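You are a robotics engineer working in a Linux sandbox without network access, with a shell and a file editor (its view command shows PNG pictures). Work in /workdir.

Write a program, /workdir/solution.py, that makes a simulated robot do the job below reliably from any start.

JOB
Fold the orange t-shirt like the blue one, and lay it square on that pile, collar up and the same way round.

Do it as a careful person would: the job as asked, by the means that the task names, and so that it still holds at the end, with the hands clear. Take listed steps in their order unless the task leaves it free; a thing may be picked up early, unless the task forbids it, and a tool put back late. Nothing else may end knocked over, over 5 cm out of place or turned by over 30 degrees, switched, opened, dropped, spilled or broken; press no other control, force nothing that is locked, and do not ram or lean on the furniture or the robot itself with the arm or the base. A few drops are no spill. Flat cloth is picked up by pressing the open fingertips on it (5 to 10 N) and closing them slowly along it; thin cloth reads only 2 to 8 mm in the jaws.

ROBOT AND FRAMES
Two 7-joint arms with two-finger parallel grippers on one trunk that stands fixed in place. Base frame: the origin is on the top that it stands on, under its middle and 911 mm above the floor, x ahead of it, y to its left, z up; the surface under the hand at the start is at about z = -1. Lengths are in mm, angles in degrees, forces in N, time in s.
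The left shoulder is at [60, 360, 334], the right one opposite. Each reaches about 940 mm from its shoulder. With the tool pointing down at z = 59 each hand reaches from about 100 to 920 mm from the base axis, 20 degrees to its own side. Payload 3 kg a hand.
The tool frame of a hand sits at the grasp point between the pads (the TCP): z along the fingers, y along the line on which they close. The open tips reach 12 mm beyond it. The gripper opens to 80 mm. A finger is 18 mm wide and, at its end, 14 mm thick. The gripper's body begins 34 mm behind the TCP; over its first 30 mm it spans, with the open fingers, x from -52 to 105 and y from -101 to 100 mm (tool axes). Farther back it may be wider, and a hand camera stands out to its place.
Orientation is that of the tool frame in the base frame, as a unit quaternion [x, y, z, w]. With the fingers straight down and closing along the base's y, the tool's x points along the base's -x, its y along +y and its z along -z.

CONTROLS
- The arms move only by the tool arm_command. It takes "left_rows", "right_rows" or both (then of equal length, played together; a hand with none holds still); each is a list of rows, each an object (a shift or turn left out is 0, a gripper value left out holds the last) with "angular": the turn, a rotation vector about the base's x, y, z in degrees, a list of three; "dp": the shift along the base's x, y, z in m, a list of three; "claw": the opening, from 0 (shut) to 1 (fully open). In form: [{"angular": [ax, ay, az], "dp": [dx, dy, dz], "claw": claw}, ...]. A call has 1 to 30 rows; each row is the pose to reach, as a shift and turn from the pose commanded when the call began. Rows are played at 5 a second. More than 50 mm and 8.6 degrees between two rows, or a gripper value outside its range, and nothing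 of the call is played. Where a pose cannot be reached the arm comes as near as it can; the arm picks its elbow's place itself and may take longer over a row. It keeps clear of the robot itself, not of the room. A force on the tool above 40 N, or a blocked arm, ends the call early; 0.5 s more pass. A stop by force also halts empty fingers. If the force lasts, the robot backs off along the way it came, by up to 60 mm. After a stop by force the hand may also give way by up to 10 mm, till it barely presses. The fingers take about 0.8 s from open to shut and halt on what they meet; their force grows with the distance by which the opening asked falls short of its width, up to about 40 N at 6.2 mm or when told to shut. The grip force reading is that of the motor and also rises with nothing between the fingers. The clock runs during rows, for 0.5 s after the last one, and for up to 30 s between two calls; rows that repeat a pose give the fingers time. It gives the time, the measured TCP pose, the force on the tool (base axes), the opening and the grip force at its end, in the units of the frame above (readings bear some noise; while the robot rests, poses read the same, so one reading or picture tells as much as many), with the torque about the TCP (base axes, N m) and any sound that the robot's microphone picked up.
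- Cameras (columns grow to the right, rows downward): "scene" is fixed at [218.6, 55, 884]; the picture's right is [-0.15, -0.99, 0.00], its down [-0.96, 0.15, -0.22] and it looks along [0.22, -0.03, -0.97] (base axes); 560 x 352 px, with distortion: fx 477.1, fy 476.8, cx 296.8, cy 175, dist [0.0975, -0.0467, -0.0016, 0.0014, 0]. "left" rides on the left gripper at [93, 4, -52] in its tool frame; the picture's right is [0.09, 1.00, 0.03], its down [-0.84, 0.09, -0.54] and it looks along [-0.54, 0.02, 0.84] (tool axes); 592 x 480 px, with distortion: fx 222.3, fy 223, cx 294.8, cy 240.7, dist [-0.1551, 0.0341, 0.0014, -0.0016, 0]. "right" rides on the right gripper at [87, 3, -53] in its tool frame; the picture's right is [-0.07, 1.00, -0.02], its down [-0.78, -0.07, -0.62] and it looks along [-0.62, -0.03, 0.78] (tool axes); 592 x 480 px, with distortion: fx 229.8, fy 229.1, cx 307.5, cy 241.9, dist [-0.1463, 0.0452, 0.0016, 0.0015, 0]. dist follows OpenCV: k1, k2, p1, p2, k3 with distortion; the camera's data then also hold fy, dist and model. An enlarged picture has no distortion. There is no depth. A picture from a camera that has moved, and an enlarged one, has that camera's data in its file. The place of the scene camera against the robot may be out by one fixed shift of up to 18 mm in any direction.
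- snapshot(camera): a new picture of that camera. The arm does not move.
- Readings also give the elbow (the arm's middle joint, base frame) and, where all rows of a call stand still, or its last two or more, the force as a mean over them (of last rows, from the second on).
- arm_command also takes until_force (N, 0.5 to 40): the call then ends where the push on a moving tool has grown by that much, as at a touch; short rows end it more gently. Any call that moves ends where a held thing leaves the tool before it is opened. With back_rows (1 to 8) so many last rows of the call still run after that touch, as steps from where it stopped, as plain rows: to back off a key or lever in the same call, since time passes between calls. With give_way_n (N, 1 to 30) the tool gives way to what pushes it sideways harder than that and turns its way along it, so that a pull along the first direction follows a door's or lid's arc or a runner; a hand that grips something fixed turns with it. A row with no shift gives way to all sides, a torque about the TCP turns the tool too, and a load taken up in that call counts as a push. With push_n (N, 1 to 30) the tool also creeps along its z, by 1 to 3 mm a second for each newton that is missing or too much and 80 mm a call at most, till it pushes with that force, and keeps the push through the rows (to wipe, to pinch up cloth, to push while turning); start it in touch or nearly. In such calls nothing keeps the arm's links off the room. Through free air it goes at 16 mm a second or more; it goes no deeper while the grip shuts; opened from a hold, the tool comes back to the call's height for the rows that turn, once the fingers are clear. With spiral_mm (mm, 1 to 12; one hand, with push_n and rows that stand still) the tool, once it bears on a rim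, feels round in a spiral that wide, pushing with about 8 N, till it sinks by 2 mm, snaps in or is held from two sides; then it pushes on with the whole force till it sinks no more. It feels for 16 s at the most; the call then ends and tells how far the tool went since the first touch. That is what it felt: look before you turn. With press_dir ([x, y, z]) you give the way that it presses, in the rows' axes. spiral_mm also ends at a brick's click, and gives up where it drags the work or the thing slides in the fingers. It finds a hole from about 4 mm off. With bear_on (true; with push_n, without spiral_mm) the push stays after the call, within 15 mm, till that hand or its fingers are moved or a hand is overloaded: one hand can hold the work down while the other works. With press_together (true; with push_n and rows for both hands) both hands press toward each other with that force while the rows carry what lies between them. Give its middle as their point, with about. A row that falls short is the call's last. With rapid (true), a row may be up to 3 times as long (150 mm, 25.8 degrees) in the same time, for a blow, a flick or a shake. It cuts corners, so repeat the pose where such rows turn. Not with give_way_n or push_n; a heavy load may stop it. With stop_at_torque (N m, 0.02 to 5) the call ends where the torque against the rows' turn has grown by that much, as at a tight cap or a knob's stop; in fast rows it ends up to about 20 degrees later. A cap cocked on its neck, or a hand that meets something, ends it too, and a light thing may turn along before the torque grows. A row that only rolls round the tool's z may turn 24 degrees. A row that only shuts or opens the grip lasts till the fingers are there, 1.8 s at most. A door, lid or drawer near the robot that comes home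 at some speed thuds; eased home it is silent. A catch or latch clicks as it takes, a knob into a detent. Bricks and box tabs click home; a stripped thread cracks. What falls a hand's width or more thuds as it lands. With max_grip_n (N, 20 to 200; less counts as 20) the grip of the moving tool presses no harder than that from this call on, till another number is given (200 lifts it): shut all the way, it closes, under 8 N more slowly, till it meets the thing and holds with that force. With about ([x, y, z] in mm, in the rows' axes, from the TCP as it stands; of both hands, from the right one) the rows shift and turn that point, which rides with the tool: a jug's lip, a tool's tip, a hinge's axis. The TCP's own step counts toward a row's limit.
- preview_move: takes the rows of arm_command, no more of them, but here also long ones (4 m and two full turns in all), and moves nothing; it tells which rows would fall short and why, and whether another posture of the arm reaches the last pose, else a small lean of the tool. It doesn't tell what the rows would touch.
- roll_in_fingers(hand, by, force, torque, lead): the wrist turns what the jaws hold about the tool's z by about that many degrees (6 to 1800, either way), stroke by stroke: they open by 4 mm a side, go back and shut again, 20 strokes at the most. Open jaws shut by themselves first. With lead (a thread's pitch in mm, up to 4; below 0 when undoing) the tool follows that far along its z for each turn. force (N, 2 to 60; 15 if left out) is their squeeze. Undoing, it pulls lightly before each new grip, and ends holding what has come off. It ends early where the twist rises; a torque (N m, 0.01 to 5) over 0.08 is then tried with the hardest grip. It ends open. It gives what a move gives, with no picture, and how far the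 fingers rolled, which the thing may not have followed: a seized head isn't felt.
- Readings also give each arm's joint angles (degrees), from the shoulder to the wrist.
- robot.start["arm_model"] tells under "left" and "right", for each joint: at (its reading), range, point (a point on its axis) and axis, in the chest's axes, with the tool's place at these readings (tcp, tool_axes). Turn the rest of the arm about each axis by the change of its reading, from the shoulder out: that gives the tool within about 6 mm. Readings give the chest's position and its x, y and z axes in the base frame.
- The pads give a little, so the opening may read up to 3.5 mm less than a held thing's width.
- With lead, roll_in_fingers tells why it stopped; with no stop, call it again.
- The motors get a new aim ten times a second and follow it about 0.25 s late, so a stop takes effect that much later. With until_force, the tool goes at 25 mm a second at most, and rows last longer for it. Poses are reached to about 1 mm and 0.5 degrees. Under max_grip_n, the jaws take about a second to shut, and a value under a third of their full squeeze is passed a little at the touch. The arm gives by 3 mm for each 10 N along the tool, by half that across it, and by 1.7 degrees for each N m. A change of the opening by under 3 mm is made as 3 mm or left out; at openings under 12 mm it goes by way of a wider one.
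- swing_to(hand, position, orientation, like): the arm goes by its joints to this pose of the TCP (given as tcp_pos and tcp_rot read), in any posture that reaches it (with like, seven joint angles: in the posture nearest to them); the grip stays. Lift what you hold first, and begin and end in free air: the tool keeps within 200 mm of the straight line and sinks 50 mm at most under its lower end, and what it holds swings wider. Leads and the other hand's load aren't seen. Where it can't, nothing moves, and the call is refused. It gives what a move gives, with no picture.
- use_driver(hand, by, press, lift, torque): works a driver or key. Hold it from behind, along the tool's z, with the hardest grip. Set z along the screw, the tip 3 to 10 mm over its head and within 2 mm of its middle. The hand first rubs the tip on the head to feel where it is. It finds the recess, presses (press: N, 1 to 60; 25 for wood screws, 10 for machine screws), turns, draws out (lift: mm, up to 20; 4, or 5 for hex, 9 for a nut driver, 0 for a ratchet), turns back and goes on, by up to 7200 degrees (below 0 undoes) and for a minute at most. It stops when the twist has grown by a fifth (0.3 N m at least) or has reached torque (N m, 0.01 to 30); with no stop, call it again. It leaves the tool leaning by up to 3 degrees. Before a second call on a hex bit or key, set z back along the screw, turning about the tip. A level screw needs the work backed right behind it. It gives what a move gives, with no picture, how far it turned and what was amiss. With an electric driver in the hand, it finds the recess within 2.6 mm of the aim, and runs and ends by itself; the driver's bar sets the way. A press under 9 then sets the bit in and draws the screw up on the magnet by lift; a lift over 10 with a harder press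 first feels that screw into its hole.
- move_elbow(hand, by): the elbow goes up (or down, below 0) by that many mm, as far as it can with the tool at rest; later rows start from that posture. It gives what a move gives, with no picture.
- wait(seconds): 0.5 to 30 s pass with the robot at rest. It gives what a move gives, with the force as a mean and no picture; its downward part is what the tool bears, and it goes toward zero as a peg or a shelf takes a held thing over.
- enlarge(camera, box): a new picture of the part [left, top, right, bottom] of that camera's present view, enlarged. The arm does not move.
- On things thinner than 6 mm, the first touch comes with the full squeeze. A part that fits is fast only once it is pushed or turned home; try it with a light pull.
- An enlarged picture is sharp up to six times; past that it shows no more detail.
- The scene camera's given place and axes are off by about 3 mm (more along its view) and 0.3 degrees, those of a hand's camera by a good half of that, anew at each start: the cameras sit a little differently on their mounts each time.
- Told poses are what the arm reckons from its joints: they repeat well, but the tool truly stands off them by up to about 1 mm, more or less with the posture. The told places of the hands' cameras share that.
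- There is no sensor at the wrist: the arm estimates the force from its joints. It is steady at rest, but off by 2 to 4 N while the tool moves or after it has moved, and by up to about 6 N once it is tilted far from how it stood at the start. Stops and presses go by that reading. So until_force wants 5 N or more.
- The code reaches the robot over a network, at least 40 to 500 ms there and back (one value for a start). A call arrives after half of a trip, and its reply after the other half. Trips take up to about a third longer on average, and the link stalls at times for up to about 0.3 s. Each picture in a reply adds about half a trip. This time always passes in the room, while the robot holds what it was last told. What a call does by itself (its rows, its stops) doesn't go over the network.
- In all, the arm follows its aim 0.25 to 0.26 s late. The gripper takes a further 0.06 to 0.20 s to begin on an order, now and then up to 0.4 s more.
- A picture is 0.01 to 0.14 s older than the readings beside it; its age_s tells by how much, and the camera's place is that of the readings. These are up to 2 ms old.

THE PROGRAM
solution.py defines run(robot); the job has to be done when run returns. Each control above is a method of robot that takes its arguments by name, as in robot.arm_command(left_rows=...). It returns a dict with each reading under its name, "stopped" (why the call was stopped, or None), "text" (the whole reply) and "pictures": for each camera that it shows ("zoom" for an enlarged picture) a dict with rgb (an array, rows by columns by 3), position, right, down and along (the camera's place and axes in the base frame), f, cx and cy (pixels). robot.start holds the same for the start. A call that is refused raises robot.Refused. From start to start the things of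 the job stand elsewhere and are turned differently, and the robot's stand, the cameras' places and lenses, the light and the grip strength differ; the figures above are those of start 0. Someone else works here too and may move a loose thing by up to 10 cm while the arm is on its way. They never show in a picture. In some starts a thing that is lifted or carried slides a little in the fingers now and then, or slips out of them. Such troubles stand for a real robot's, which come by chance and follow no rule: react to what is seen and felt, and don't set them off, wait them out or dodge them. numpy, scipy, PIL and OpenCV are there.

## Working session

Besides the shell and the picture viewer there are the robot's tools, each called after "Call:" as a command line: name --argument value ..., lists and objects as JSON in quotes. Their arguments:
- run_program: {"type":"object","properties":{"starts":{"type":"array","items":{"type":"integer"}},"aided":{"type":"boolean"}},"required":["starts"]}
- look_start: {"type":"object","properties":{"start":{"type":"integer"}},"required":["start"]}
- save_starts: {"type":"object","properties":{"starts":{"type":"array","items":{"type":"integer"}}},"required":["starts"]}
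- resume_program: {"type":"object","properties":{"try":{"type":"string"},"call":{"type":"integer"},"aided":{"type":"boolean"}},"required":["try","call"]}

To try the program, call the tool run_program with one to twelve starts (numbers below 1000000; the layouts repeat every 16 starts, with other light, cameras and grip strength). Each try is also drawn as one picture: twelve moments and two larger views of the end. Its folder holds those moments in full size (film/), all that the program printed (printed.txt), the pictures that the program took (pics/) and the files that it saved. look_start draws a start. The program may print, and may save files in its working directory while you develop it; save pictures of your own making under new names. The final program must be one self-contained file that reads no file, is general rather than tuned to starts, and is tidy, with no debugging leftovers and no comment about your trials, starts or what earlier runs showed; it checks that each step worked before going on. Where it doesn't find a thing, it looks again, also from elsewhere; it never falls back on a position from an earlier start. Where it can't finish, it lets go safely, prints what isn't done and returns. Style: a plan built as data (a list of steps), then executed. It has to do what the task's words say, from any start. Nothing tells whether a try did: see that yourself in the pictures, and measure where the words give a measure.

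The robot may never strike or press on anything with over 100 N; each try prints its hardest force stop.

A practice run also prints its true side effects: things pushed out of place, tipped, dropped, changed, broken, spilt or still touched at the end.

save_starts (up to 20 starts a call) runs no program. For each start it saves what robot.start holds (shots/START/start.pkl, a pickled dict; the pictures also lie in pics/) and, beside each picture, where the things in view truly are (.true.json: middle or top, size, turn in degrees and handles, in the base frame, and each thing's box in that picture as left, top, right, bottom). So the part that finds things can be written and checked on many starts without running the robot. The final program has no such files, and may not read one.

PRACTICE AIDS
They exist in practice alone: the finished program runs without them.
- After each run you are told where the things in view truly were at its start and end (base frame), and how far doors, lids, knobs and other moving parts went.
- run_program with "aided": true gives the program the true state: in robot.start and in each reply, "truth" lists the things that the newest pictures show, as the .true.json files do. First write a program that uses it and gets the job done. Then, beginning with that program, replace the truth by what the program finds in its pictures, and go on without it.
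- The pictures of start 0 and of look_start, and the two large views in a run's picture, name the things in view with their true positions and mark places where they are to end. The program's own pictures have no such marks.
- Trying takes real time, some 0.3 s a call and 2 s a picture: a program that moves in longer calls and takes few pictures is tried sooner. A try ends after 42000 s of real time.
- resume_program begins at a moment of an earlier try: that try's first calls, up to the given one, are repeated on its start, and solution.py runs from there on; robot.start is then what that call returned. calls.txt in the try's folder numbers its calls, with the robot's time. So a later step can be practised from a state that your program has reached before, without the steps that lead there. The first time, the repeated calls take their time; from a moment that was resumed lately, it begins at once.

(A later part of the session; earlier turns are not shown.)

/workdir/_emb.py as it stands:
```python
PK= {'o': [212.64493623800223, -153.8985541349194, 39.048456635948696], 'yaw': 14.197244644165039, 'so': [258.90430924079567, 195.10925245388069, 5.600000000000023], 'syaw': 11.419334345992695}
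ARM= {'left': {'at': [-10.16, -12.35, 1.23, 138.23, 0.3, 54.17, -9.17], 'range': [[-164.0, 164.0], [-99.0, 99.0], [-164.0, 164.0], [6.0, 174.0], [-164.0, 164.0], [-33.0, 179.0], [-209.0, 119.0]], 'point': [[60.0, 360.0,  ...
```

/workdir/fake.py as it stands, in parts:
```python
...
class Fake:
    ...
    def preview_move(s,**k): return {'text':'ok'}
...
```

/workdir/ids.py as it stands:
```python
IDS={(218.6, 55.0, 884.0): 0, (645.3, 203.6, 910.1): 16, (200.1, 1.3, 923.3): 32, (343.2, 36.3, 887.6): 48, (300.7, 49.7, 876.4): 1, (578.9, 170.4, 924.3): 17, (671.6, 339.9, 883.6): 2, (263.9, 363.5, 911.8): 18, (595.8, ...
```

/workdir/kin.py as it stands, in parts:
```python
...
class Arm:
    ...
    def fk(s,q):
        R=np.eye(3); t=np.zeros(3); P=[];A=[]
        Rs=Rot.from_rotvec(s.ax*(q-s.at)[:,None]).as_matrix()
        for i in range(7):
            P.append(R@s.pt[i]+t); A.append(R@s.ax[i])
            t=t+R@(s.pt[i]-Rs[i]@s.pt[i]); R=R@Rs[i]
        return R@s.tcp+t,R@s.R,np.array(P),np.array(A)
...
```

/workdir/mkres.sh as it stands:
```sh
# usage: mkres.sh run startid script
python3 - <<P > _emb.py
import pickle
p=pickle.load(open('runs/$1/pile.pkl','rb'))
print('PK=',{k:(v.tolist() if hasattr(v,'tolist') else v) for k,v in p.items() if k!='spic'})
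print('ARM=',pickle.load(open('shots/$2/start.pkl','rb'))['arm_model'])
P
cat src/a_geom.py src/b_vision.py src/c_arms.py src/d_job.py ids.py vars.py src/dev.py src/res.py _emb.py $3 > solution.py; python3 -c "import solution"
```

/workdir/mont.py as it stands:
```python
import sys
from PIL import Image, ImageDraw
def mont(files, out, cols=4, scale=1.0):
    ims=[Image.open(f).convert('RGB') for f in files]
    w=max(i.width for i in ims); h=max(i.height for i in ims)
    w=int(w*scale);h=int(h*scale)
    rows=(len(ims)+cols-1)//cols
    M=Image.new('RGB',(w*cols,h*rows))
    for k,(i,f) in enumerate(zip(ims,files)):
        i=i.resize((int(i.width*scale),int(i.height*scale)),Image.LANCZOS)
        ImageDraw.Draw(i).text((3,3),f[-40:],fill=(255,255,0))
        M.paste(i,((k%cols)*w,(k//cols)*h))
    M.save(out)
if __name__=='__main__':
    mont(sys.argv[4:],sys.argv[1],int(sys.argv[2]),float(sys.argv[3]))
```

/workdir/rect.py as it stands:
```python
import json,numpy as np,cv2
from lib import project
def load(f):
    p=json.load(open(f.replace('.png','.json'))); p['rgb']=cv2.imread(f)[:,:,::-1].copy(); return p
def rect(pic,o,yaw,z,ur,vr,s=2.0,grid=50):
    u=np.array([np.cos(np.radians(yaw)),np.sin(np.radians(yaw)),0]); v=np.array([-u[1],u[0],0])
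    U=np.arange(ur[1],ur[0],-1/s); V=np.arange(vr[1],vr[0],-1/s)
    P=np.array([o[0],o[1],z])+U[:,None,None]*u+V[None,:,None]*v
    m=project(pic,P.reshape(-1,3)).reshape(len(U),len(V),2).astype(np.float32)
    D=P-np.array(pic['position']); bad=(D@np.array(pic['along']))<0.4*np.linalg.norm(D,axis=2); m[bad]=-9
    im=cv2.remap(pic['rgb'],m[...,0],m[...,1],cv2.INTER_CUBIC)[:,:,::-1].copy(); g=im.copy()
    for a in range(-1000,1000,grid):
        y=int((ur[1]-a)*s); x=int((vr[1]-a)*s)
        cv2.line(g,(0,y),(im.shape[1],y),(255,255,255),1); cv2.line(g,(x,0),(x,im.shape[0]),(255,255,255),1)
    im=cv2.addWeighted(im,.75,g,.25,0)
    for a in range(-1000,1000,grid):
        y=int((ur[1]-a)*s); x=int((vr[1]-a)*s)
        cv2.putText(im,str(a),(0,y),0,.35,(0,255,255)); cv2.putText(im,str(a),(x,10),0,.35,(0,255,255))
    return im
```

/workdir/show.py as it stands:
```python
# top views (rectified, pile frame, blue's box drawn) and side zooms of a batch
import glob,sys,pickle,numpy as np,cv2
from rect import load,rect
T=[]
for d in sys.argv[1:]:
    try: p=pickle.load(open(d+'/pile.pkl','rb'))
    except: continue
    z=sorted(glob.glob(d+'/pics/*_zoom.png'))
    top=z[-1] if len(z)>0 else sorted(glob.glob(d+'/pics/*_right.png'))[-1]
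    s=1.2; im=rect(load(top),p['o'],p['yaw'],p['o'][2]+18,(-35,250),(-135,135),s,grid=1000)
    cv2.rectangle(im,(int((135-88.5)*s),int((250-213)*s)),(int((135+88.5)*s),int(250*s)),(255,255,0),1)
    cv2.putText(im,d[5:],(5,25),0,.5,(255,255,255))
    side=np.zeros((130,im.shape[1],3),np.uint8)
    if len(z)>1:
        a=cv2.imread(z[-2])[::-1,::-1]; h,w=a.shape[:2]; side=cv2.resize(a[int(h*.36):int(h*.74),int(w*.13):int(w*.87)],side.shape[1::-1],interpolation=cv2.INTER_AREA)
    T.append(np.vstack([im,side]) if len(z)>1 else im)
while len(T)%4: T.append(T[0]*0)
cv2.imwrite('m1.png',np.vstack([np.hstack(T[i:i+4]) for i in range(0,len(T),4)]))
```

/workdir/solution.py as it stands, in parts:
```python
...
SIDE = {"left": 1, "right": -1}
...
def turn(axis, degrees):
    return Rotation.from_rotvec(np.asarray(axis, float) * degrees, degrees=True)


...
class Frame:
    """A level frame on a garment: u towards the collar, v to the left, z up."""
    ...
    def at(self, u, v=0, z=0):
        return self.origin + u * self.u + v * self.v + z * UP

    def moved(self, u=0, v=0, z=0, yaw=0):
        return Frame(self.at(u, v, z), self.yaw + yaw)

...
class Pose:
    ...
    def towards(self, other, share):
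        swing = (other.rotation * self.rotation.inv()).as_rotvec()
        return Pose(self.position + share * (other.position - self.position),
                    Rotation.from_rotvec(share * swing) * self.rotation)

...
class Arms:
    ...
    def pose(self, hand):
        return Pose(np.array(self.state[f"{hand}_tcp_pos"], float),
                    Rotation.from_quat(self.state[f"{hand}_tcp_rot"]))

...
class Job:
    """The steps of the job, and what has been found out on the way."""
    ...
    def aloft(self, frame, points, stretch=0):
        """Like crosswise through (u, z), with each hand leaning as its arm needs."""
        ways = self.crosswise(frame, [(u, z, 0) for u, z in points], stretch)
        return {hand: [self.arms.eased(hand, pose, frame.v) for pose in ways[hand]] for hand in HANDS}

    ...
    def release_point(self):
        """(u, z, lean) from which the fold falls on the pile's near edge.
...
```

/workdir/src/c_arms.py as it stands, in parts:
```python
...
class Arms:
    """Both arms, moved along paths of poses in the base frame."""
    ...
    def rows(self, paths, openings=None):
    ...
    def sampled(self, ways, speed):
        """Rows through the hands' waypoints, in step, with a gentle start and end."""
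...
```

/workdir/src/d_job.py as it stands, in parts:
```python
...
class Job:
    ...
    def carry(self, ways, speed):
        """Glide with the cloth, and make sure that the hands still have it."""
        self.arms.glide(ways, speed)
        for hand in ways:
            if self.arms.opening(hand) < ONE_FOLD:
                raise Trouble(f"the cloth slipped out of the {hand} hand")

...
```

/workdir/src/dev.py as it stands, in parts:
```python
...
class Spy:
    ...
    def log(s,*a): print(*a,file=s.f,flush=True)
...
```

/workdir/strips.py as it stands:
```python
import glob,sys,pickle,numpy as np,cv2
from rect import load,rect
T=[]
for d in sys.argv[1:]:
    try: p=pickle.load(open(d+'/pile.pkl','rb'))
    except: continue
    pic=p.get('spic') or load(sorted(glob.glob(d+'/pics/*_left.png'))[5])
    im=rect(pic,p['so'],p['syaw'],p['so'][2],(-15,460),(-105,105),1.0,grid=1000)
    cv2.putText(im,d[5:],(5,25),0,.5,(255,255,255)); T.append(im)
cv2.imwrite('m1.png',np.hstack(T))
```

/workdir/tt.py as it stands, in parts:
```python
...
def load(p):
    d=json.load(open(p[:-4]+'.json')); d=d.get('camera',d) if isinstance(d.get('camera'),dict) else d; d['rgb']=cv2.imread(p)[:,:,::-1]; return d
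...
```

```bash
cd /workdir && for d in runs/024*; do echo $d; grep '^@' $d/log.txt | cut -c1-200; done; grep -v '^@' runs/024_start27/log.txt | grep '^ #' | sed -E 's/ fz=[^ ]* / /g; s/ g=[^ ]* / /g' | cut -c1-260 | head -34; python3 strips.py runs/024*; cp m1.png m2.png; python3 show.py runs/024*
```

```text
runs/024_start129
@measure table -6.9 pile [272, -248, 36] W 177.0 L 214 touch False span 517
@pinch_side moved 6 table -6.6 [3.1, 3.6]
@measure_strip r [-85, -88, -91, -87, -82] l [88, 88, 90, 88, 88] L 450 own [[8, 11], [11, -29], [344, 55], [347, -71]] neck [436, -3]
@pinch_middle moved 8 [7.8, 7.6] free
@bring_to_pile moved 9 [7.6, 7.3] free
@lay [43, 35, 22] free
@FAIL inspect Trouble("an edge of the folded t-shirt lies 28 mm from the pile's")
runs/024_start133
@measure table -11.8 pile [241, -285, 33] W 177.0 L 215 touch False span 518
@pinch_side moved 3 table -9.6 [3.7, 3.4]
@measure_strip r [-77, -80, -82, -83, -82] l [76, 79, 82, 80, 80] L 438 own [[11, -1], [8, -4], [346, 68], [339, -80]] neck [433, -2]
@pinch_middle moved 4 [8.4, 7.8] free
@bring_to_pile moved 8 [8.1, 7.4] free
@lay [43, 35, 22] (72, 'he other arm')
@inspect corn [[207, -85], [212, 68], [8, 77], [10, -81]] own [[199, 16], [200, -15], [134, 62], [123, -81]] neck [213, -13] h 29
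@inspect edges [-1, -4] [5, -3] size (222, 183) fill 0.93
runs/024_start135
@measure table -10.6 pile [255, -214, 32] W 177.0 L 214 touch False span 523
@pinch_side moved 7 table -10.1 [3.6, 7.2]
@measure_strip r [-79, -82, -83, -93, -80] l [78, 81, 83, 84, 84] L 451 own [[12, -5], [13, -8], [350, 64], [351, -84]] neck [439, 10]
@pinch_middle moved 6 [8.4, 8.4] free
@bring_to_pile moved 6 [8.1, 8.4] free
@lay [44, 35, 24] free
@inspect corn [[202, -85], [216, 78], [-2, 80], [2, -72]] own [[204, 9], [202, -22], [132, 63], [128, -85]] neck [214, 6] h 31
@inspect edges [-2, 0] [14, 0] size (233, 180) fill 0.94
runs/024_start27
@measure table -0.7 pile [213, -233, 42] W 178.0 L 213 touch True span 518
@pinch_side moved 4 table -0.6 [3.2, 3.2]
@measure_strip r [-83, -80, -85, -84, -82] l [77, 80, 83, 84, 83] L 440 own [[4, -8], [12, -37], [353, 57], [335, -82]] neck [433, 8]
@pinch_middle moved 6 [8.0, 8.0] (15, 'he other arm')
@FAIL bring_to_pile OutOfReach('the left hand ended 163 mm short of its place')
@FAIL measure_strip Trouble('the sides came out badly folded (173 by 233 mm)')
runs/024_start28
@measure table -3.7 pile [191, -224, 41] W 177.0 L 214 touch True span 519
@pinch_side moved 11 table -2.1 [3.0, 3.5]
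@measure_strip r [-79, -79, -80, -87, -80] l [78, 79, 82, 80, 79] L 441 own [[8, -1], [13, -4], [356, 63], [341, -89]] neck [438, 9]
@pinch_middle moved 11 [7.2, 7.0] free
@bring_to_pile moved 8 [7.2, 7.0] free
@lay [49, 43, 30] free
@inspect corn [[183, -102], [209, 79], [-7, 74], [-2, -83]] own [[199, 22], [193, -47], [131, 63], [118, -85]] neck [208, 7] h 31
@inspect edges [-7, -14] [10, -1] size (234, 195) fill 0.92
runs/024_start43
@measure table -2.2 pile [214, -236, 37] W 177.0 L 213 touch True span 519
@pinch_side moved 2 table -0.9 [3.3, 3.6]
@measure_strip r [-78, -79, -78, -88, -76] l [72, 79, 79, 79, 78] L 443 own [[10, 0], [10, -12], [350, 68], [340, -87]] neck [434, 9]
@pinch_middle moved 8 [8.1, 8.7] free
@bring_to_pile moved 4 [8.1, 8.7] free
@lay [49, 43, 30] free
@inspect corn [[196, -90], [209, 85], [2, 72], [1, -78]] own [[207, 11], [201, -28], [142, 63], [145, -47]] neck [213, 4] h 30
@inspect edges [1, -3] [12, -4] size (228, 181) fill 0.92
 #1 t=2.9 L [525 187 510] w=80.0 q=[-1, 3, 19, 86, 5, 110, 20] R [ 467 -228  507] w=80.0 q=[25, -12, -8, 104, 3, 104, 18]
 #4 t=6.5 L [486 308 414] w=80.0 q=[-8, -11, 11, 117, 7, 94, 14] R [ 386 -137  318] w=80.0 q=[29, -17, 1, 137, 9, 75, 27]
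 #7 t=9.7 L [525 143 412] w=80.0 q=[1, 2, 20, 102, 10, 92, 33] R [ 385 -308  319] w=80.0 q=[20, -28, -12, 146, -2, 78, 12]
 #10 t=15.8 L [500 406 170] w=40.0 q=[-90, -33, 94, 145, 20, 41, 90] R [ 385 -308  319] w=80.0 q=[20, -28, -12, 146, -2, 78, 12]
 #11 t=19.1 L [500 405  31] w=40.0 q=[-120, -41, 130, 142, 35, 23, 84] R [ 385 -308  319] w=80.0 q=[20, -28, -12, 146, -2, 78, 12]
 #12 t=21.0 L [501 405  16] w=40.0 q=[-122, -43, 133, 141, 37, 22, 84] R [ 385 -308  319] w=80.0 q=[20, -28, -12, 146, -2, 78, 12] stopped in row 6 (left hand): the force on the tool changed by as much as was asked; the commanded pose now lies on the row's lin
 #13 t=24.4 L [501 406  16] w=3.2 q=[-123, -43, 133, 141, 37, 21, 84] R [ 385 -308  319] w=80.0 q=[20, -28, -12, 146, -2, 78, 12]
 #14 t=26.4 L [505 383  22] w=3.2 q=[-141, -31, 146, 140, 67, 24, 48] R [ 385 -308  319] w=80.0 q=[20, -28, -12, 146, -2, 78, 12]
 #15 t=28.2 L [509 364  19] w=3.2 q=[-142, -33, 140, 137, 80, 44, 33] R [ 385 -308  319] w=80.0 q=[20, -28, -12, 146, -2, 78, 12]
 #16 t=30.4 L [504 386  20] w=3.2 q=[-116, -46, 128, 139, 61, 30, 64] R [ 385 -308  319] w=80.0 q=[20, -28, -12, 146, -2, 78, 12]
 #17 t=36.2 L [504 386  20] w=40.4 q=[-116, -46, 128, 139, 61, 30, 63] R [ 385 -308  319] w=80.0 q=[20, -28, -12, 146, -2, 78, 12]
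 #18 t=38.2 L [508 371 200] w=40.4 q=[-83, -38, 86, 142, 38, 51, 76] R [ 385 -308  319] w=80.0 q=[20, -28, -12, 146, -2, 78, 12]
 #19 t=41.6 L [524 142 412] w=40.4 q=[-8, 2, 29, 102, 10, 92, 34] R [ 385 -308  319] w=80.0 q=[20, -28, -12, 146, -2, 78, 12]
 #20 t=43.8 L [487 308 417] w=80.0 q=[-15, -12, 18, 116, 8, 94, 14] R [ 387 -137  326] w=80.0 q=[29, -17, 1, 136, 9, 76, 27]
 #23 t=46.9 L [524 141 416] w=80.0 q=[-6, 2, 27, 102, 10, 93, 34] R [ 385 -308  327] w=80.0 q=[20, -28, -12, 145, -2, 80, 12]
 #26 t=51.3 L [650 141 169] w=40.0 q=[-1, 27, 23, 109, -14, 46, 40] R [266  64 169] w=40.0 q=[41, 3, 23, 142, -2, 35, 54]
 #29 t=54.7 L [650 141  31] w=40.0 q=[4, 42, 17, 107, -20, 34, 45] R [268  64  32] w=40.0 q=[49, 25, 12, 140, -18, 16, 65]
 #30 t=56.8 L [650 141  15] w=40.0 q=[5, 44, 16, 106, -21, 32, 46] R [268  63  15] w=40.0 q=[51, 28, 10, 140, -19, 14, 66] stopped in row 6 (right hand): the force on the tool changed by as much as was asked; the commanded pose now lies on the row's line, as f
 #31 t=60.8 L [651 141  14] w=3.2 q=[5, 44, 15, 106, -21, 32, 46] R [268  64  15] w=3.2 q=[51, 28, 9, 140, -19, 13, 66]
 #32 t=63.2 L [652 141 187] w=3.2 q=[0, 25, 22, 108, -12, 49, 39] R [262  62 185] w=3.2 q=[43, 0, 22, 143, 0, 37, 53]
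 #33 t=65.8 L [691  36 358] w=3.2 q=[11, 31, 22, 72, -12, 78, 49] R [307 -76 352] w=3.2 q=[39, -32, 9, 146, 6, 65, 28]
 #34 t=70.5 L [614 300 171] w=3.2 q=[-11, 15, 17, 126, -7, 40, 28] R [231 190 165] w=3.2 q=[48, 19, 25, 121, -12, 41, 64]
 #35 t=74.1 L [653 165  30] w=3.2 q=[-4, 42, 20, 113, -7, 22, 33] R [269  54  26] w=3.2 q=[50, 27, 12, 135, -28, 30, 72]
 #36 t=75.6 L [653 165  30] w=30.4 q=[-4, 42, 20, 113, -7, 22, 33] R [269  54  26] w=30.4 q=[50, 27, 12, 135, -28, 30, 72]
 #37 t=77.8 L [654 166 130] w=30.4 q=[-8, 29, 25, 116, -2, 32, 32] R [269  53 125] w=30.4 q=[46, 11, 18, 138, -18, 41, 63]
 #38 t=80.0 L [620 280 280] w=30.4 q=[-22, 5, 27, 123, 12, 49, 14] R [340  -9 275] w=30.4 q=[40, -9, 14, 136, -8, 60, 43]
 #39 t=82.4 L [516 187 388] w=80.0 q=[-16, -3, 32, 111, 12, 88, 30] R [ 386 -262  326] w=80.0 q=[27, -27, -12, 144, 0, 78, 18]
 #42 t=87.5 L [420 282 220] w=80.0 q=[1, -24, 8, 163, 36, 38, -96] R [480  60 219] w=80.0 q=[47, 15, -2, 116, 0, 49, -60]
 #45 t=92.0 L [433 233  29] w=80.0 q=[-31, 30, 50, 153, 59, -6, -121] R [466 107  29] w=80.0 q=[49, 40, 0, 110, 1, 30, -56]
 #46 t=93.8 L [433 233  19] w=80.0 q=[-31, 33, 50, 152, 58, -8, -121] R [466 107  20] w=80.0 q=[49, 41, 0, 110, 1, 30, -56] stopped in row 5 (left hand): the force on the tool changed by as much as was asked; the commanded pose now lies on the row's line, as f
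 #47 t=103.4 L [434 233  18] w=8.0 q=[-31, 33, 50, 152, 57, -8, -121] R [466 108  17] w=8.0 q=[49, 41, 0, 110, 1, 29, -56]
 #49 t=106.2 L [432 234 123] w=8.0 q=[-33, -2, 54, 158, 59, 20, -110] R [466 104 136] w=8.0 q=[44, 27, 5, 112, -4, 41, -53] left hand out of reach, approached as far as the arm can: row 6 (row 6: the arm would meet the other arm; short by 14.0 mm and 0.0 degre
 #50 t=107.8 L [432 235 107] w=8.0 q=[-33, 4, 54, 158, 59, 16, -112] R [466 104 120] w=8.0 q=[44, 28, 5, 112, -4, 40, -53]
 #51 t=109.4 L [432 235 107] w=80.0 q=[-33, 4, 54, 158, 59, 16, -112] R [466 104 120] w=79.6 q=[44, 28, 5, 112, -4, 40, -53]
```

View /workdir/m2.png

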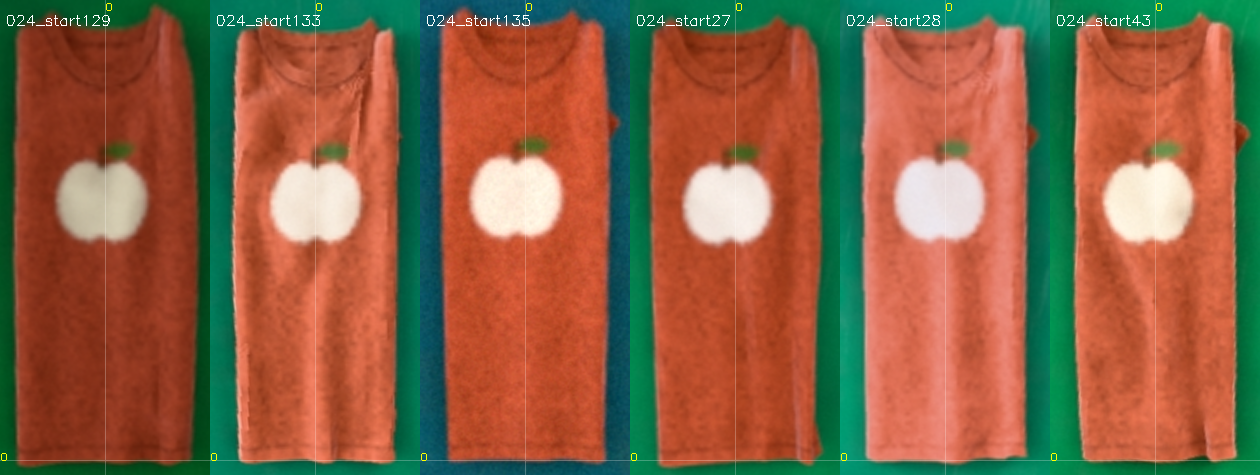

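View /workdir/m1.png

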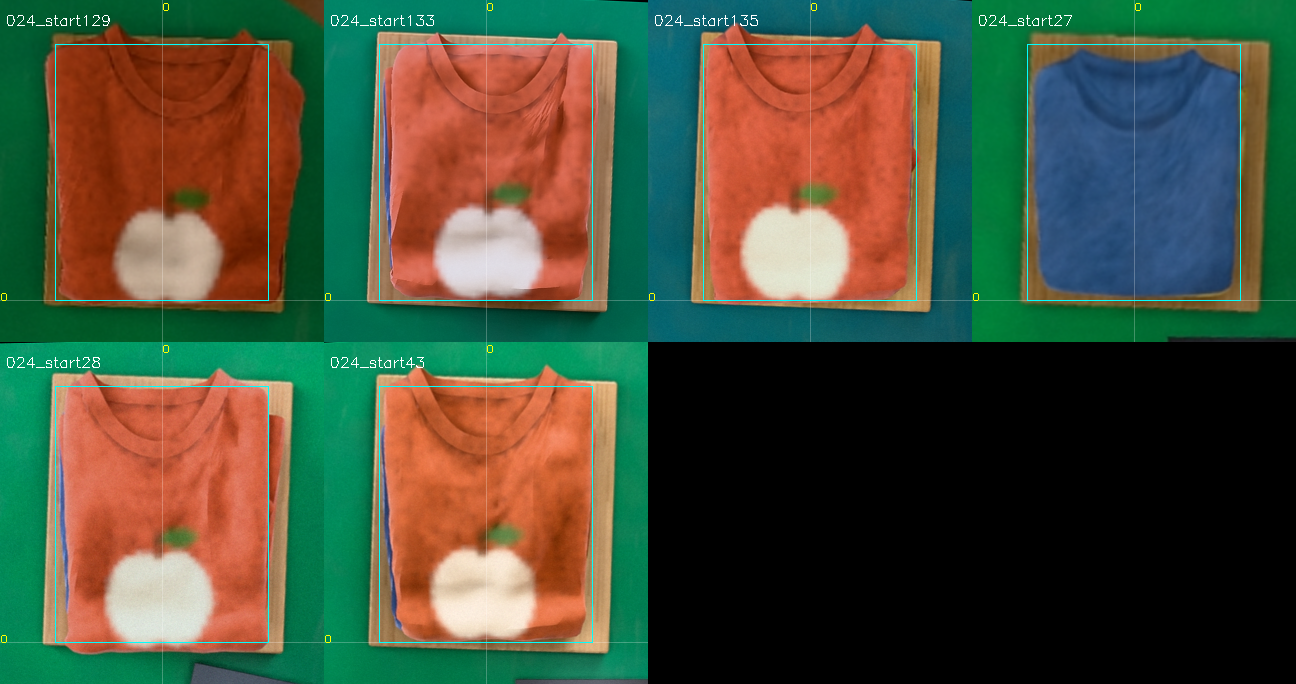

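```bash
cd /workdir && for d in runs/014* runs/018* runs/024*; do echo -n "${d#runs/} "; grep -B1 '^@pinch_middle' $d/log.txt | head -2 | sed -E 's/ fz=[^ ]* / /g; s/ g=[^ ]* / /g; s/ w=[^ ]* / /g; s/ #[0-9]* t=[^ ]*//; s/@pinch_middle//' | cut -c1-130 | tr '\n' ' '; echo; done; cat kin.py; python3 -c "
import pickle;m=pickle.load(open('shots/11/start.pkl','rb'))['arm_model']['left'];print(m)"
```

```text
014_start0  L [425  79  18] q=[17, 28, 21, 140, 56, 11, -123] R [394 -54  16] q=[26, 26, 12, 143, -26, 12, -14]  moved 6 w [7.4, 7.2] 
014_start10  L [444 204  16] q=[-20, 29, 38, 150, 34, 5, -116] R [430  83  16] q=[46, 37, 4, 119, -6, 24, -29]  moved 3 w [8.4, 8.6] 
014_start12  L [447 202  16] q=[10, 24, 16, 144, 80, 11, -140] R [462  66  15] q=[42, 38, 4, 117, -6, 25, -46]  moved 4 w [8.5, 8.8] 
014_start13  L [455 308  16] q=[-22, 25, 30, 149, 60, 8, -136] R [477 175  15] q=[46, 49, 7, 94, -10, 37, -41]  moved 2 w [7.0, 8.5] 
014_start14  L [531 122  18] q=[1, 34, 23, 129, 23, 19, -108] R [494  -5  17] q=[38, 35, 1, 123, -2, 22, -33]  moved 2 w [7.0, 7.0] 
014_start15  L [420 159  11] q=[-2, 28, 32, 147, 64, 5, -134] R [405  25  10] q=[61, 32, -10, 131, 17, 18, -48]  moved 3 w [8.1, 8.7] 
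014_start2  L [505 257  16] q=[-8, 28, 22, 141, 58, 10, -125] R [532 127  14] q=[40, 49, 6, 94, -8, 37, -51]  moved 4 w [7.0, 8.9] 
014_start8  L [407 281   9] q=[141, -34, -138, 164, 12, -19, -78] R [470 165   8] q=[45, 49, 7, 97, -9, 35, -61]  moved 3 w [8.8, 8.2] 
018_start113  L [517 158  13] q=[1, 32, 22, 135, 39, 13, -114] R [507  41  11] q=[34, 40, 7, 114, -11, 26, -36]  moved 4 [9.9, 8.5] free 
018_start116  L [454 179  10] q=[-15, 32, 38, 147, 45, -1, -115] R [460  58   8] q=[43, 38, 3, 118, -4, 24, -45]  moved 4 [8.8, 8.1] free 
018_start117  L [432 153   9] q=[-12, 32, 38, 148, 41, 1, -116] R [420  38   9] q=[48, 34, 0, 127, 0, 19, -36]  moved 6 [7.5, 8.5] free 
018_start118  L [416 234  13] q=[-36, 36, 53, 156, 51, -12, -120] R [442 115  11] q=[44, 41, 6, 111, -9, 28, -44]  moved 3 [8.0, 8.8] free 
018_start119  L [514 158   9] q=[1, 33, 23, 135, 45, 9, -112] R [520  40   7] q=[32, 42, 8, 111, -12, 27, -43]  moved 8 [9.0, 8.7] free 
018_start121  L [491 190  14] q=[-6, 30, 28, 141, 49, 6, -116] R [501  62  15] q=[44, 40, 0, 111, 0, 28, -50]  moved 4 [8.3, 8.6] free 
018_start123 
018_start125  L [464 303  16] q=[-34, 29, 39, 151, 41, 2, -119] R [490 180  15] q=[45, 51, 7, 90, -8, 39, -46]  moved 4 [7.7, 7.7] free 
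024_start129  L [511 172  12] q=[0, 31, 22, 136, 43, 12, -117] R [503  30  10] q=[34, 39, 6, 116, -9, 26, -39]  moved 8 [7.8, 7.6] free 
024_start133  L [434 157   9] q=[-9, 31, 36, 147, 48, 2, -119] R [426  31   8] q=[49, 34, -2, 128, 2, 19, -41]  moved 4 [8.4, 7.8] free 
024_start135  L [513 169   9] q=[-5, 33, 27, 137, 41, 6, -109] R [524  42   8] q=[37, 42, 4, 110, -6, 28, -50]  moved 6 [8.4, 8.4] free 
024_start27  L [434 233  18] q=[-31, 33, 50, 152, 57, -8, -121] R [466 108  17] q=[49, 41, 0, 110, 1, 29, -56]  moved 6 [8.0, 8.0] (15, 'he other arm') 
024_start28  L [443 196  16] q=[-19, 31, 42, 149, 53, -2, -118] R [460  74  16] q=[40, 38, 7, 116, -10, 26, -43]  moved 11 [7.2, 7.0] free 
024_start43  L [438 221  18] q=[-28, 33, 48, 152, 55, -8, -117] R [471 105  17] q=[39, 42, 9, 109, -12, 30, -49]  moved 8 [8.1, 8.7] free 
import numpy as np, pickle
from scipy.spatial.transform import Rotation as Rot
class Arm:
    def __init__(s,start,h):
        m=start['arm_model'][h]; s.at=np.radians(m['at']); s.lim=np.radians(m['range']); c=np.array(start['chest position'])
        s.pt=np.array(m['point'])+c; s.ax=np.array(m['axis']); s.ax/=np.linalg.norm(s.ax,axis=1)[:,None]; s.tcp=np.array(m['tcp'])+c; s.R=np.array(m['tool_axes']).T
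    def fk(s,q):
        R=np.eye(3); t=np.zeros(3); P=[];A=[]
        Rs=Rot.from_rotvec(s.ax*(q-s.at)[:,None]).as_matrix()
        for i in range(7):
            P.append(R@s.pt[i]+t); A.append(R@s.ax[i])
            t=t+R@(s.pt[i]-Rs[i]@s.pt[i]); R=R@Rs[i]
        return R@s.tcp+t,R@s.R,np.array(P),np.array(A)
if __name__=='__main__':
    st=pickle.load(open('shots/4/start.pkl','rb'))
    a=Arm(st,'left')
    for q in ([35.7, -64.4, -62.8, 173.9, -60.3, 67.3, 26.7],[-18.8, -37.5, -14.2, 150.2, -9.2, 66.6, -26.4],[0,0,0,174,0,0,0],[0,0,0,170,0,0,0],[0,0,0,165,0,0,0],[0,0,0,160,0,0,0],[0,0,0,26,0,0,0],[0,0,0,40,0,0,0],[0,0,0,60,0,0,0]):
        p,R,P,A=a.fk(np.radians(q)); print(q,p.round(),P[4].round(),np.linalg.norm(P[4]-P[0]).round())
    p,R,P,A=a.fk(a.at); print(R.T@(P[4]-p), R.T@(P[6]-p))
{'at': [-10.16, -12.35, 1.23, 138.23, 0.3, 54.17, -9.17], 'range': [[-164.0, 164.0], [-99.0, 99.0], [-164.0, 164.0], [6.0, 174.0], [-164.0, 164.0], [-33.0, 179.0], [-209.0, 119.0]], 'point': [[60.0, 360.0, 0.0], [60.0, 360.0, 0.0], [-6.5, 348.1, 308.7], [73.1, 360.6, 326.4], [428.1, 417.3, 168.2], [428.1, 417.3, 168.2], [514.8, 431.3, 61.1]], 'axis': [[0.0, 0.0, -1.0], [-0.1765, 0.9843, 0.0], [0.2106, 0.0378, -0.9768], [-0.1559, 0.9878, 0.0046], [-0.7999, -0.1289, 0.5861], [-0.1589, 0.9873, 0.0004], [0.0009, -0.0002, 1.0]], 'slides': [False, False, False, False, False, False, False], 'tcp': [514.7, 431.3, -38.9], 'tool_axes': [[-1.0, 0.0004, 0.0009], [0.0004, 1.0, 0.0002], [-0.0009, 0.0002, -1.0]]}
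```

```bash
cd /workdir && ls runs/024_start27/film; tail -12 runs/024_start129/calls.txt; tail -4 runs/024_start28/calls.txt;  python3 mont.py m1.png 3 1.0 $(ls runs/024_start27/film/*.png | tail -4 | head -3)
```

```text
00_0s.png
01_16s.png
02_21s.png
03_36s.png
04_47s.png
05_52s.png
06_70s.png
07_76s.png
08_88s.png
09_103s.png
10_109s.png
11_119s.png
42 77.9 s arm_command
43 79.7 s arm_command
44 82.4 s arm_command
45 84.0 s arm_command
46 85.2 s arm_command
47 87.9 s arm_command
48 89.5 s arm_command
49 91.3 s arm_command
50 92.8 s arm_command
51 92.9 s snapshot
52 93.8 s arm_command
53 95.0 s arm_command
65 142.6 s arm_command
66 144.5 s arm_command
67 144.8 s snapshot
68 145.4 s enlarge
```

View /workdir/m1.png

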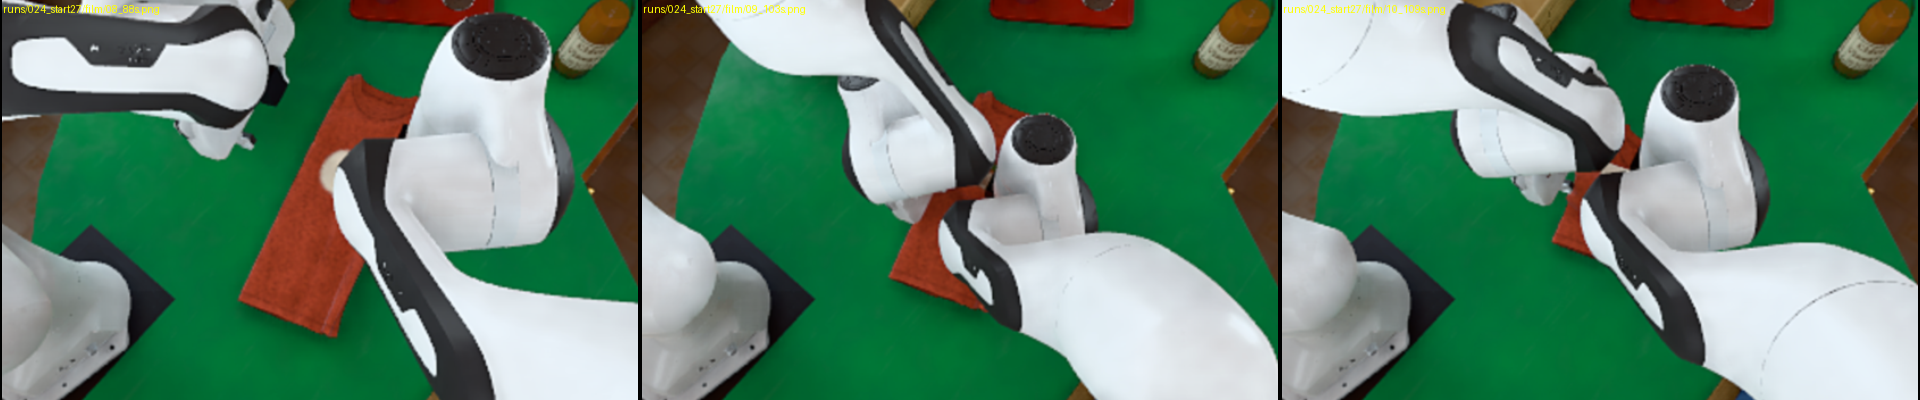

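```bash
cd /workdir && cat > clr.py <<'E'
import glob,re,sys,pickle,numpy as np
from kin import Arm
st=pickle.load(open('shots/11/start.pkl','rb')); AR={h:Arm(st,h) for h in ('left','right')}
def body(h,q):
    p,R,P,A=AR[h].fk(np.radians(q)); W=P[4]; z=R[:,2]
    a6=A[5]*(-1 if h=='left' else 1)*np.sign(AR[h].ax[5][1]); fore=(P[3]-W)/np.linalg.norm(P[3]-W)
    segs=[(W,W+80*a6,52),(W+80*a6,W+50*a6+150*fore,38),(p-100*z,p-240*z,48),(W,p-207*z,50),(p-70*z+70*R[:,1],p-70*z-70*R[:,1],33),(W+200*fore,P[3],60)]
    t=np.linspace(0,1,12)[:,None]
    return np.vstack([a+(b-a)*t for a,b,r in segs]),np.repeat([s[2] for s in segs],12)
def clear(ql,qr):
    (a,ra),(b,rb)=body('left',ql),body('right',qr); D=np.linalg.norm(a[:,None]-b,axis=2)-ra[:,None]-rb
    i,j=np.unravel_index(D.argmin(),D.shape); return round(D.min()),i//12,j//12
if __name__=='__main__':
  for d in sys.argv[1:]:
    out=[];on=False
    for l in open(d+'/log.txt'):
        if l.startswith('@measure_strip'): on=True
        if l.startswith('@lay'): break
        q=re.findall(r'q=(\[[^]]*\])',l)
        if on and len(q)==2: out.append('%d(%d%d)'%clear(eval(q[0]),eval(q[1])))
    print(d[5:],*out[:8])
E
python3 clr.py runs/014* runs/018* runs/024*
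```

```text
014_start0 122(03) 8(02) -2(02) 3(02) 52(00) 37(00) 23(00)
014_start10 109(03) 8(02) -1(03) -4(02) 18(02) 54(20) 54(20)
014_start12 102(00) 0(02) -2(02) -9(02) 48(00) 58(00) 27(00)
014_start13 115(00) -7(02) -5(02) -14(02) 40(03) 32(00) 49(00)
014_start14 106(03) 27(02) 25(03) 18(02) 45(03) 66(00) 28(00)
014_start15 118(03) -3(02) -1(02) -7(02) 47(03) 77(22) 66(20)
014_start2 89(00) 6(02) 2(02) 3(02) 30(00) 51(20) 53(20)
014_start8 87(00) 21(00) 13(00) 19(00) 81(22) 14(00) 3(00)
018_start113 108(03) -5(03) 2(02) 1(02) 26(00) 29(00) 20(00)
018_start116 104(00) 0(02) 3(02) 3(02) 26(00) 41(20) 42(30)
018_start117 110(02) -11(02) -5(02) -4(02) 28(03) 37(20) 41(20)
018_start118 101(00) 4(02) -6(02) 4(02) 11(00) 57(00) 68(22)
018_start119 93(00) -2(02) 9(03) 6(02) 21(00) 30(00) 6(00)
018_start121 100(00) 6(02) 4(02) -2(03) 17(00) 59(00) 20(00)
018_start123
018_start125 103(00) -10(03) -7(02) 4(03) 13(03) 16(00) 62(00)
024_start129 121(00) 24(03) 17(03) 22(02) 45(00) 38(00) 35(00)
024_start133 116(00) 5(02) 3(02) 2(02) 29(03) 50(20) 43(20)
024_start135 99(00) 14(00) 20(00) 14(02) 23(00) 43(00) 27(00)
024_start27 89(00) 2(02) -2(02) -2(02) 6(00) 6(00) 6(00) 8(00)
024_start28 100(00) -5(02) -6(02) -7(02) 20(00) 55(20) 54(20)
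024_start43 88(00) -1(02) 4(02) 1(02) 70(22) 52(20) 61(20)
```

```bash
cd /workdir && cat > lean.py <<'E'
import glob,pickle,numpy as np,sys
from scipy.optimize import least_squares
from scipy.spatial.transform import Rotation as Rot
import solution as S
from clr import AR,clear,st
lay={}
for d in sorted(glob.glob('runs/014*')+glob.glob('runs/018*')+glob.glob('runs/024*')):
    try: lay[int(d.split('start')[1])%16]=pickle.load(open(d+'/pile.pkl','rb'))
    except: pass
class R: start=st
def ik(h,pose):
    def res(q):
        p,Rm,P,A=AR[h].fk(q); n=np.cross(P[4]-P[0],[0,0,1]); n/=np.linalg.norm(n)
        return np.r_[p-pose.position,200*(Rot.from_matrix(Rm)*pose.rotation.inv()).as_rotvec(),0.1*(P[3]-P[0])@n]
    q0=np.radians([10,15,10,135,0,40,-90 if h=='left' else -60]); r=least_squares(res,q0,bounds=AR[h].lim.T); return np.degrees(r.x)
class Sh:
    def __init__(s,f,L,W): s.frame=f; s.length=L; s.W=W; s.centre=f.moved(u=L/2)
    def width(s,*a): return s.W
for n,p in sorted(lay.items()):
    row=[]
    for LL,RL in ((20,0),(20,12),(20,20)):
        job=S.Job(R); job.table=p['o'][2]-43; job.pile=Sh(S.Frame(p['o'],p['yaw']),214,177); job.strip=Sh(S.Frame(p['so'],p['syaw']),445,162)
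        def crosswise(frame,points,stretch=0):
            up={"left":S.turn(frame.u,-LL)*S.turn(S.UP,frame.yaw-90)*S.FINGERS_DOWN,"right":S.turn(frame.u,RL)*S.turn(S.UP,frame.yaw+90)*S.FINGERS_DOWN}
            return {h:[S.Pose(frame.at(u,S.SIDE[h]*63+2,z),S.turn(frame.v,l)*up[h]) for u,z,l in points] for h in S.HANDS}
        job.crosswise=crosswise; rp=job.release_point()
        W=[crosswise(job.crease,[(0,18,0)]),job.aloft(job.crease,[(0,290)]),job.aloft(job.pile_top,[(259,250)]),crosswise(job.pile_top,[rp])]
        row.append('lean%2d '%rp[2]+' '.join('%4d'%clear(ik('left',w['left'][0]),ik('right',w['right'][0]))[0] for w in W))
    print('%2d'%n,' | '.join(row))
E
python3 lean.py
```

```text
 0 lean38  -13   53    9  -14 | lean40  -22   78   42   22 | lean40   60   89   68   48
 1 lean20  -12   27    6  -23 | lean22   21   50   33    2 | lean24  -10   59   57   30
 2 lean20  -14   10   41  -25 | lean20   21   34   59    9 | lean18   10   48   78   44
 4 lean22  -14   27   27  -14 | lean20   17   48   55   23 | lean18  -10   58   74   59
 5 lean22  -14   40   34  -13 | lean20   17   63   53   26 | lean18  -20   71   74   63
 6 lean10   -7   26   13  -24 | lean14   22   48   41   -9 | lean14    6   59   64   21
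 7 lean22  -11   16    9  -26 | lean26    5   38   34   -3 | lean28  -17   49   56   25
 8 lean 0   -3   14   16  -10 | lean 0    4   40   48   22 | lean 0    5   58   73   59
 9 lean38  -14   20   12  -20 | lean40   15   42   32    8 | lean40   -8   54   47   30
10 lean12  -13   35   27  -18 | lean12   32   69   60   13 | lean12   11   80   83   47
11 lean30  -13   19   19  -23 | lean32   12   42   48    8 | lean32   -1   55   73   34
12 lean30  -14   26   41  -25 | lean32   17   48   70    7 | lean32   -5   59   86   33
13 lean18  -13   15   37  -32 | lean22   32   40   64  -12 | lean22   32   53   87   13
14 lean40  -10   31   16  -20 | lean40   28   66   35    7 | lean40  -15   76   50   27
15 lean32  -14   47   27  -13 | lean30   20   72   55   22 | lean30  -21   81   75   51
```

```bash
cd /workdir && cat > sw.py <<'E'
import glob,pickle,numpy as np,sys,re
from scipy.spatial.transform import Rotation as Rot
import solution as S
from clr import AR,clear,st
lay={}
for d in sorted(glob.glob('runs/014*')+glob.glob('runs/018*')+glob.glob('runs/024*')):
    try: lay[int(d.split('start')[1])%16]=pickle.load(open(d+'/pile.pkl','rb'))
    except: pass
class R: start=st
def swivel(h,P):
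    w=P[4]-P[0]; w/=np.linalg.norm(w); n=np.cross([0,0,1],w); n/=np.linalg.norm(n); up=np.cross(w,n); e=P[3]-P[0]
    return S.SIDE[h]*np.degrees(np.arctan2(e@n,e@up))   # positive: outwards
def step(h,q,pose,sw=None,it=6):
    a=AR[h]
    for _ in range(it):
        p,Rm,P,A=a.fk(q); J=np.vstack([np.cross(A,p-P).T/300,A.T]); e=np.r_[(pose.position-p)/300,(pose.rotation*Rot.from_matrix(Rm).inv()).as_rotvec()]
        dq=np.linalg.pinv(J,1e-3)@e
        if sw is not None:
            n=np.linalg.svd(J)[2][-1]; s0=swivel(h,P); g=(swivel(h,a.fk(q+1e-3*n)[2])-s0)/1e-3
            dq=dq+n*np.clip((sw-s0)*g/(g*g+25),-.15,.15)
        q=np.clip(q+dq*min(1,.3/(np.abs(dq).max()+1e-9)),*a.lim.T)
    return q
class Sh:
    def __init__(s,f,L,W): s.frame=f; s.length=L; s.W=W; s.centre=f.moved(u=L/2)
    def width(s,*a): return s.W
def keys(p,LL,RL):
    job=S.Job(R); job.table=p['o'][2]-43; job.pile=Sh(S.Frame(p['o'],p['yaw']),214,177); job.strip=Sh(S.Frame(p['so'],p['syaw']),445,162)
    def crosswise(frame,points,stretch=0):
        up={"left":S.turn(frame.u,-LL)*S.turn(S.UP,frame.yaw-90)*S.FINGERS_DOWN,"right":S.turn(frame.u,RL)*S.turn(S.UP,frame.yaw+90)*S.FINGERS_DOWN}
        return {h:[S.Pose(frame.at(u,S.SIDE[h]*(63+stretch)+2,z),S.turn(frame.v,l)*up[h]) for u,z,l in points] for h in S.HANDS}
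    job.crosswise=crosswise; rp=job.release_point()
    W=[job.aloft(job.crease,[(0,220)],50),crosswise(job.crease,[(0,70,0)]),crosswise(job.crease,[(0,18,0)]),job.aloft(job.crease,[(0,290)]),job.aloft(job.pile_top,[(259,250)]),job.aloft(job.pile_top,[(204,167)]),crosswise(job.pile_top,[(120,105,.6*rp[2])]),crosswise(job.pile_top,[rp])]
    return {h:[w[h][0] for w in W] for h in S.HANDS}
def track(h,way,sw):
    q=step(h,np.radians([10,0,10,135,0,50,-90 if h=='left' else -60]),way[0],sw,60); Q=[]
    for a,b in zip(way,way[1:]):
        for t in (.25,.5,.75,1): q=step(h,q,a.towards(b,t),None,3); Q.append(np.degrees(q))
    return Q
def one(c):
    LL,RL,sl,sr=c; M=[]
    for n,p in sorted(lay.items()):
        k=keys(p,LL,RL); M.append([clear(a,b)[0] for a,b in zip(track('left',k['left'],sl),track('right',k['right'],sr))])
    M=np.array(M).reshape(len(M),-1,4).min(2); return c,M.min(0),np.median(M,0).astype(int)
if __name__=='__main__':
    for d in sorted(glob.glob('runs/024*')):
        out=[];on=False
        for l in open(d+'/log.txt'):
            if l.startswith('@measure_strip'): on=True
            if l.startswith('@lay'): break
            q=re.findall(r'q=(\[[^]]*\])',l)
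            if on and len(q)==2: out.append('%d/%d'%tuple(swivel(h,AR[h].fk(np.radians(eval(x)))[2]) for h,x in zip(S.HANDS,q)))
        print(d[5:],*out[:8])
    from multiprocessing import Pool
    C=[(LL,RL,sl,sr) for LL,RL in ((20,0),(10,10),(15,15),(5,5)) for sl,sr in ((0,0),(25,0),(25,25),(45,25),(45,45),(-20,25))]
    for r in Pool(4).map(one,C): print(*r)
E
nproc; time python3 sw.py
```

```text
2
024_start129 0/1 10/3 11/3 11/3 -2/2 13/2 21/0
024_start133 -1/0 16/-1 19/-1 18/-1 -13/0 13/5 29/1
024_start135 -1/1 13/2 14/2 14/2 -4/1 13/2 24/0
024_start27 -3/0 23/0 26/0 26/0 -1/2 3/2 3/2 -17/2
024_start28 0/1 18/4 21/4 21/4 -17/2 9/1 36/0
024_start43 0/3 23/5 25/6 25/6 38/3 23/1 40/0
(20, 0, 0, 0) [-15 -15 -19  10  20  13  -6] [ -9 -15  -5  23  37  27  10]
(20, 0, 25, 0) [ -3 -10   0  -1  -6 -12 -31] [ 45  44  41  10   9  -2 -24]
(20, 0, 25, 25) [ 44  39  41 -18 -25 -32 -46] [64 64 64 52 54 49 38]
(20, 0, 45, 25) [ 64  64  64  11  -4 -31 -47] [64 64 64 63 92 90 93]
(20, 0, 45, 45) [64 64 64 61 64 64 44] [ 64  64  64  64 104  92  96]
(20, 0, -20, 25) [-15 -15 -14 -53 -54 -53 -54] [30 30  8 23 41 40 32]
(10, 10, 0, 0) [-51 -47 -48  17  13  13 -10] [-17 -23 -15  26  31  23  12]
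(10, 10, 25, 0) [ 14  12   4 -17 -26 -28 -42] [ 56  58  39  13  11   8 -10]
(10, 10, 25, 25) [ 65  65  44  -2 -11 -10 -15] [65 65 65 53 54 43 33]
(10, 10, 45, 25) [ 65  62  65  -7 -13 -13 -24] [ 65  65  65  64 112 102 102]
(10, 10, 45, 45) [65 62 65 40 41 47 59] [ 65  65  65  64 112 102 102]
(10, 10, -20, 25) [-12 -16 -10 -39 -27 -27 -34] [62 65 13 33 47 42 26]
(15, 15, 0, 0) [-29 -63 -31  34  42  35  21] [-10 -10  -9  42  51  45  35]
(15, 15, 25, 0) [ 14   2  17   3  -7  -7 -20] [45 42 44 43 37 32 19]
(15, 15, 25, 25) [66 58 68 29 23 23 -2] [82 82 82 76 72 62 50]
(15, 15, 45, 25) [82 70 81 29 23 18 -9] [ 82  82  82  81 123 113 112]
(15, 15, 45, 45) [82 70 81 78 82 82 75] [ 82  82  82  81 123 113 114]
(15, 15, -20, 25) [22 20 23 23 23 23 -6] [79 82 49 57 66 59 46]
(5, 5, 0, 0) [-42 -59 -33  -1  -2  -1 -26] [-13 -19 -12   7  10   6  -2]
(5, 5, 25, 0) [-58 -60 -62 -40 -45 -49 -64] [ 47  47  25 -16 -18 -22 -32]
(5, 5, 25, 25) [-14 -44 -11 -26 -36 -36 -33] [47 47 47 28 30 23 15]
(5, 5, 45, 25) [ 47  47  47 -31 -36 -36 -42] [ 47  47  47  46 105  93  93]
(5, 5, 45, 45) [47 47 47 15 18 28 46] [ 47  47  47  47 105  93  93]
(5, 5, -20, 25) [-38 -46 -35 -54 -46 -46 -54] [45 47 -4  6 21 17  6]
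real	0m24.400s
user	0m46.023s
sys	0m0.129s
```

```bash
cd /workdir && cat > x3.py <<'E'
class Sh:
    def __init__(s,f,L,W): s.frame=f; s.length=L; s.W=W; s.centre=f.moved(u=L/2)
    def width(s,*a): return s.W
def setup(robot):
    spy=Spy(robot); st=dict(robot.start); st['arm_model']=ARM; spy.start=st
    Arms.camera_mount=lambda s,h: (np.array([88,0,-52]),np.array([-15,50]))
    job=Job(spy); job.table=PK['o'][2]-43; job.pile=Sh(Frame(PK['o'],PK['yaw']),214,177); job.strip=Sh(Frame(PK['so'],PK['syaw']),440,165)
    return spy,job,job.arms
E
cp x3.py xs.py; cat >> x3.py <<'E'
def run(robot):
    spy,job,a=setup(robot)
    lift=job.aloft(job.crease,[(0,60),(0,job.hanging+90)],stretch=2)
    for sp in (125,80,50):
        r=spy.preview_move(**a.rows(a.sampled(lift,sp))); spy.log('@prev',sp,list(r),r['text'][:500])
    a.state=spy.move_elbow(hand='right',by=-60)
    a.state=spy.move_elbow(hand='left',by=-50)
    for z in (60,120,200,290): job.carry(job.aloft(job.crease,[(0,z)],stretch=2),125)
    job.carry(job.aloft(job.pile_top,[(job.pile.length+45,job.hanging+50)],stretch=2),150)
    job.lay()
E
sh mkres.sh 024_start27 11 x3.py; cat > swl.py <<'E'
import sys,re,numpy as np
from sw import *
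for l in open(sys.argv[1]+'/log.txt'):
    q=re.findall(r'q=(\[[^]]*\])',l)
    if len(q)==2: print(re.sub(r' (fz|w|g)=\S*','',l.strip())[:230],'SW %d/%d'%tuple(swivel(h,AR[h].fk(np.radians(eval(x)))[2]) for h,x in zip(S.HANDS,q)),clear(eval(q[0]),eval(q[1]))[0])
    else: print(l.strip()[:600])
E
```

```text
(no output)
```

Call:
resume_program --try "024_start27" --call 47 --aided true

```text
start 27: the program ran to its end; ended at 127 s after 11 calls; force stops 0; side effects: child tee is still touched; picture: runs/025_start27/film.png
truly, at the start (base frame, mm): orange t-shirt middle [463.0, 176.0, 2.0], its own corners (two of the hem, then the upper outer ends) [[200.0, 285.0, 1.0], [275.0, -39.0, 2.0], [632.0, -44.0, 2.0], [517.0, 447.0, 7.0]], the middle of its top edge [660.0, 222.0, 1.0], 100% lying open; splint basket middle [605.0, 577.0, 42.0], turned -80.0 degrees; folded blue t-shirt middle [320.0, -235.0, 37.0]; folded yellow t-shirt middle [314.0, -241.0, 17.0]; linen board middle [318.0, -239.0, 3.0], turned -92.0 degrees; coffee strainer middle [819.0, 359.0, 21.0], turned 33.0 degrees
truly, at the end (base frame, mm): orange t-shirt middle [315.0, -239.0, 63.0], its own corners (two of the hem, then the upper outer ends) [[419.0, -214.0, 51.0], [402.0, -289.0, 56.0], [356.0, -195.0, 61.0], [363.0, -254.0, 51.0]], the middle of its top edge [421.0, -234.0, 51.0], 23% lying open; folded blue t-shirt middle [317.0, -235.0, 36.0]; folded yellow t-shirt middle [313.0, -241.0, 17.0]; linen board middle [318.0, -239.0, 3.0], turned -92.0 degrees
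```

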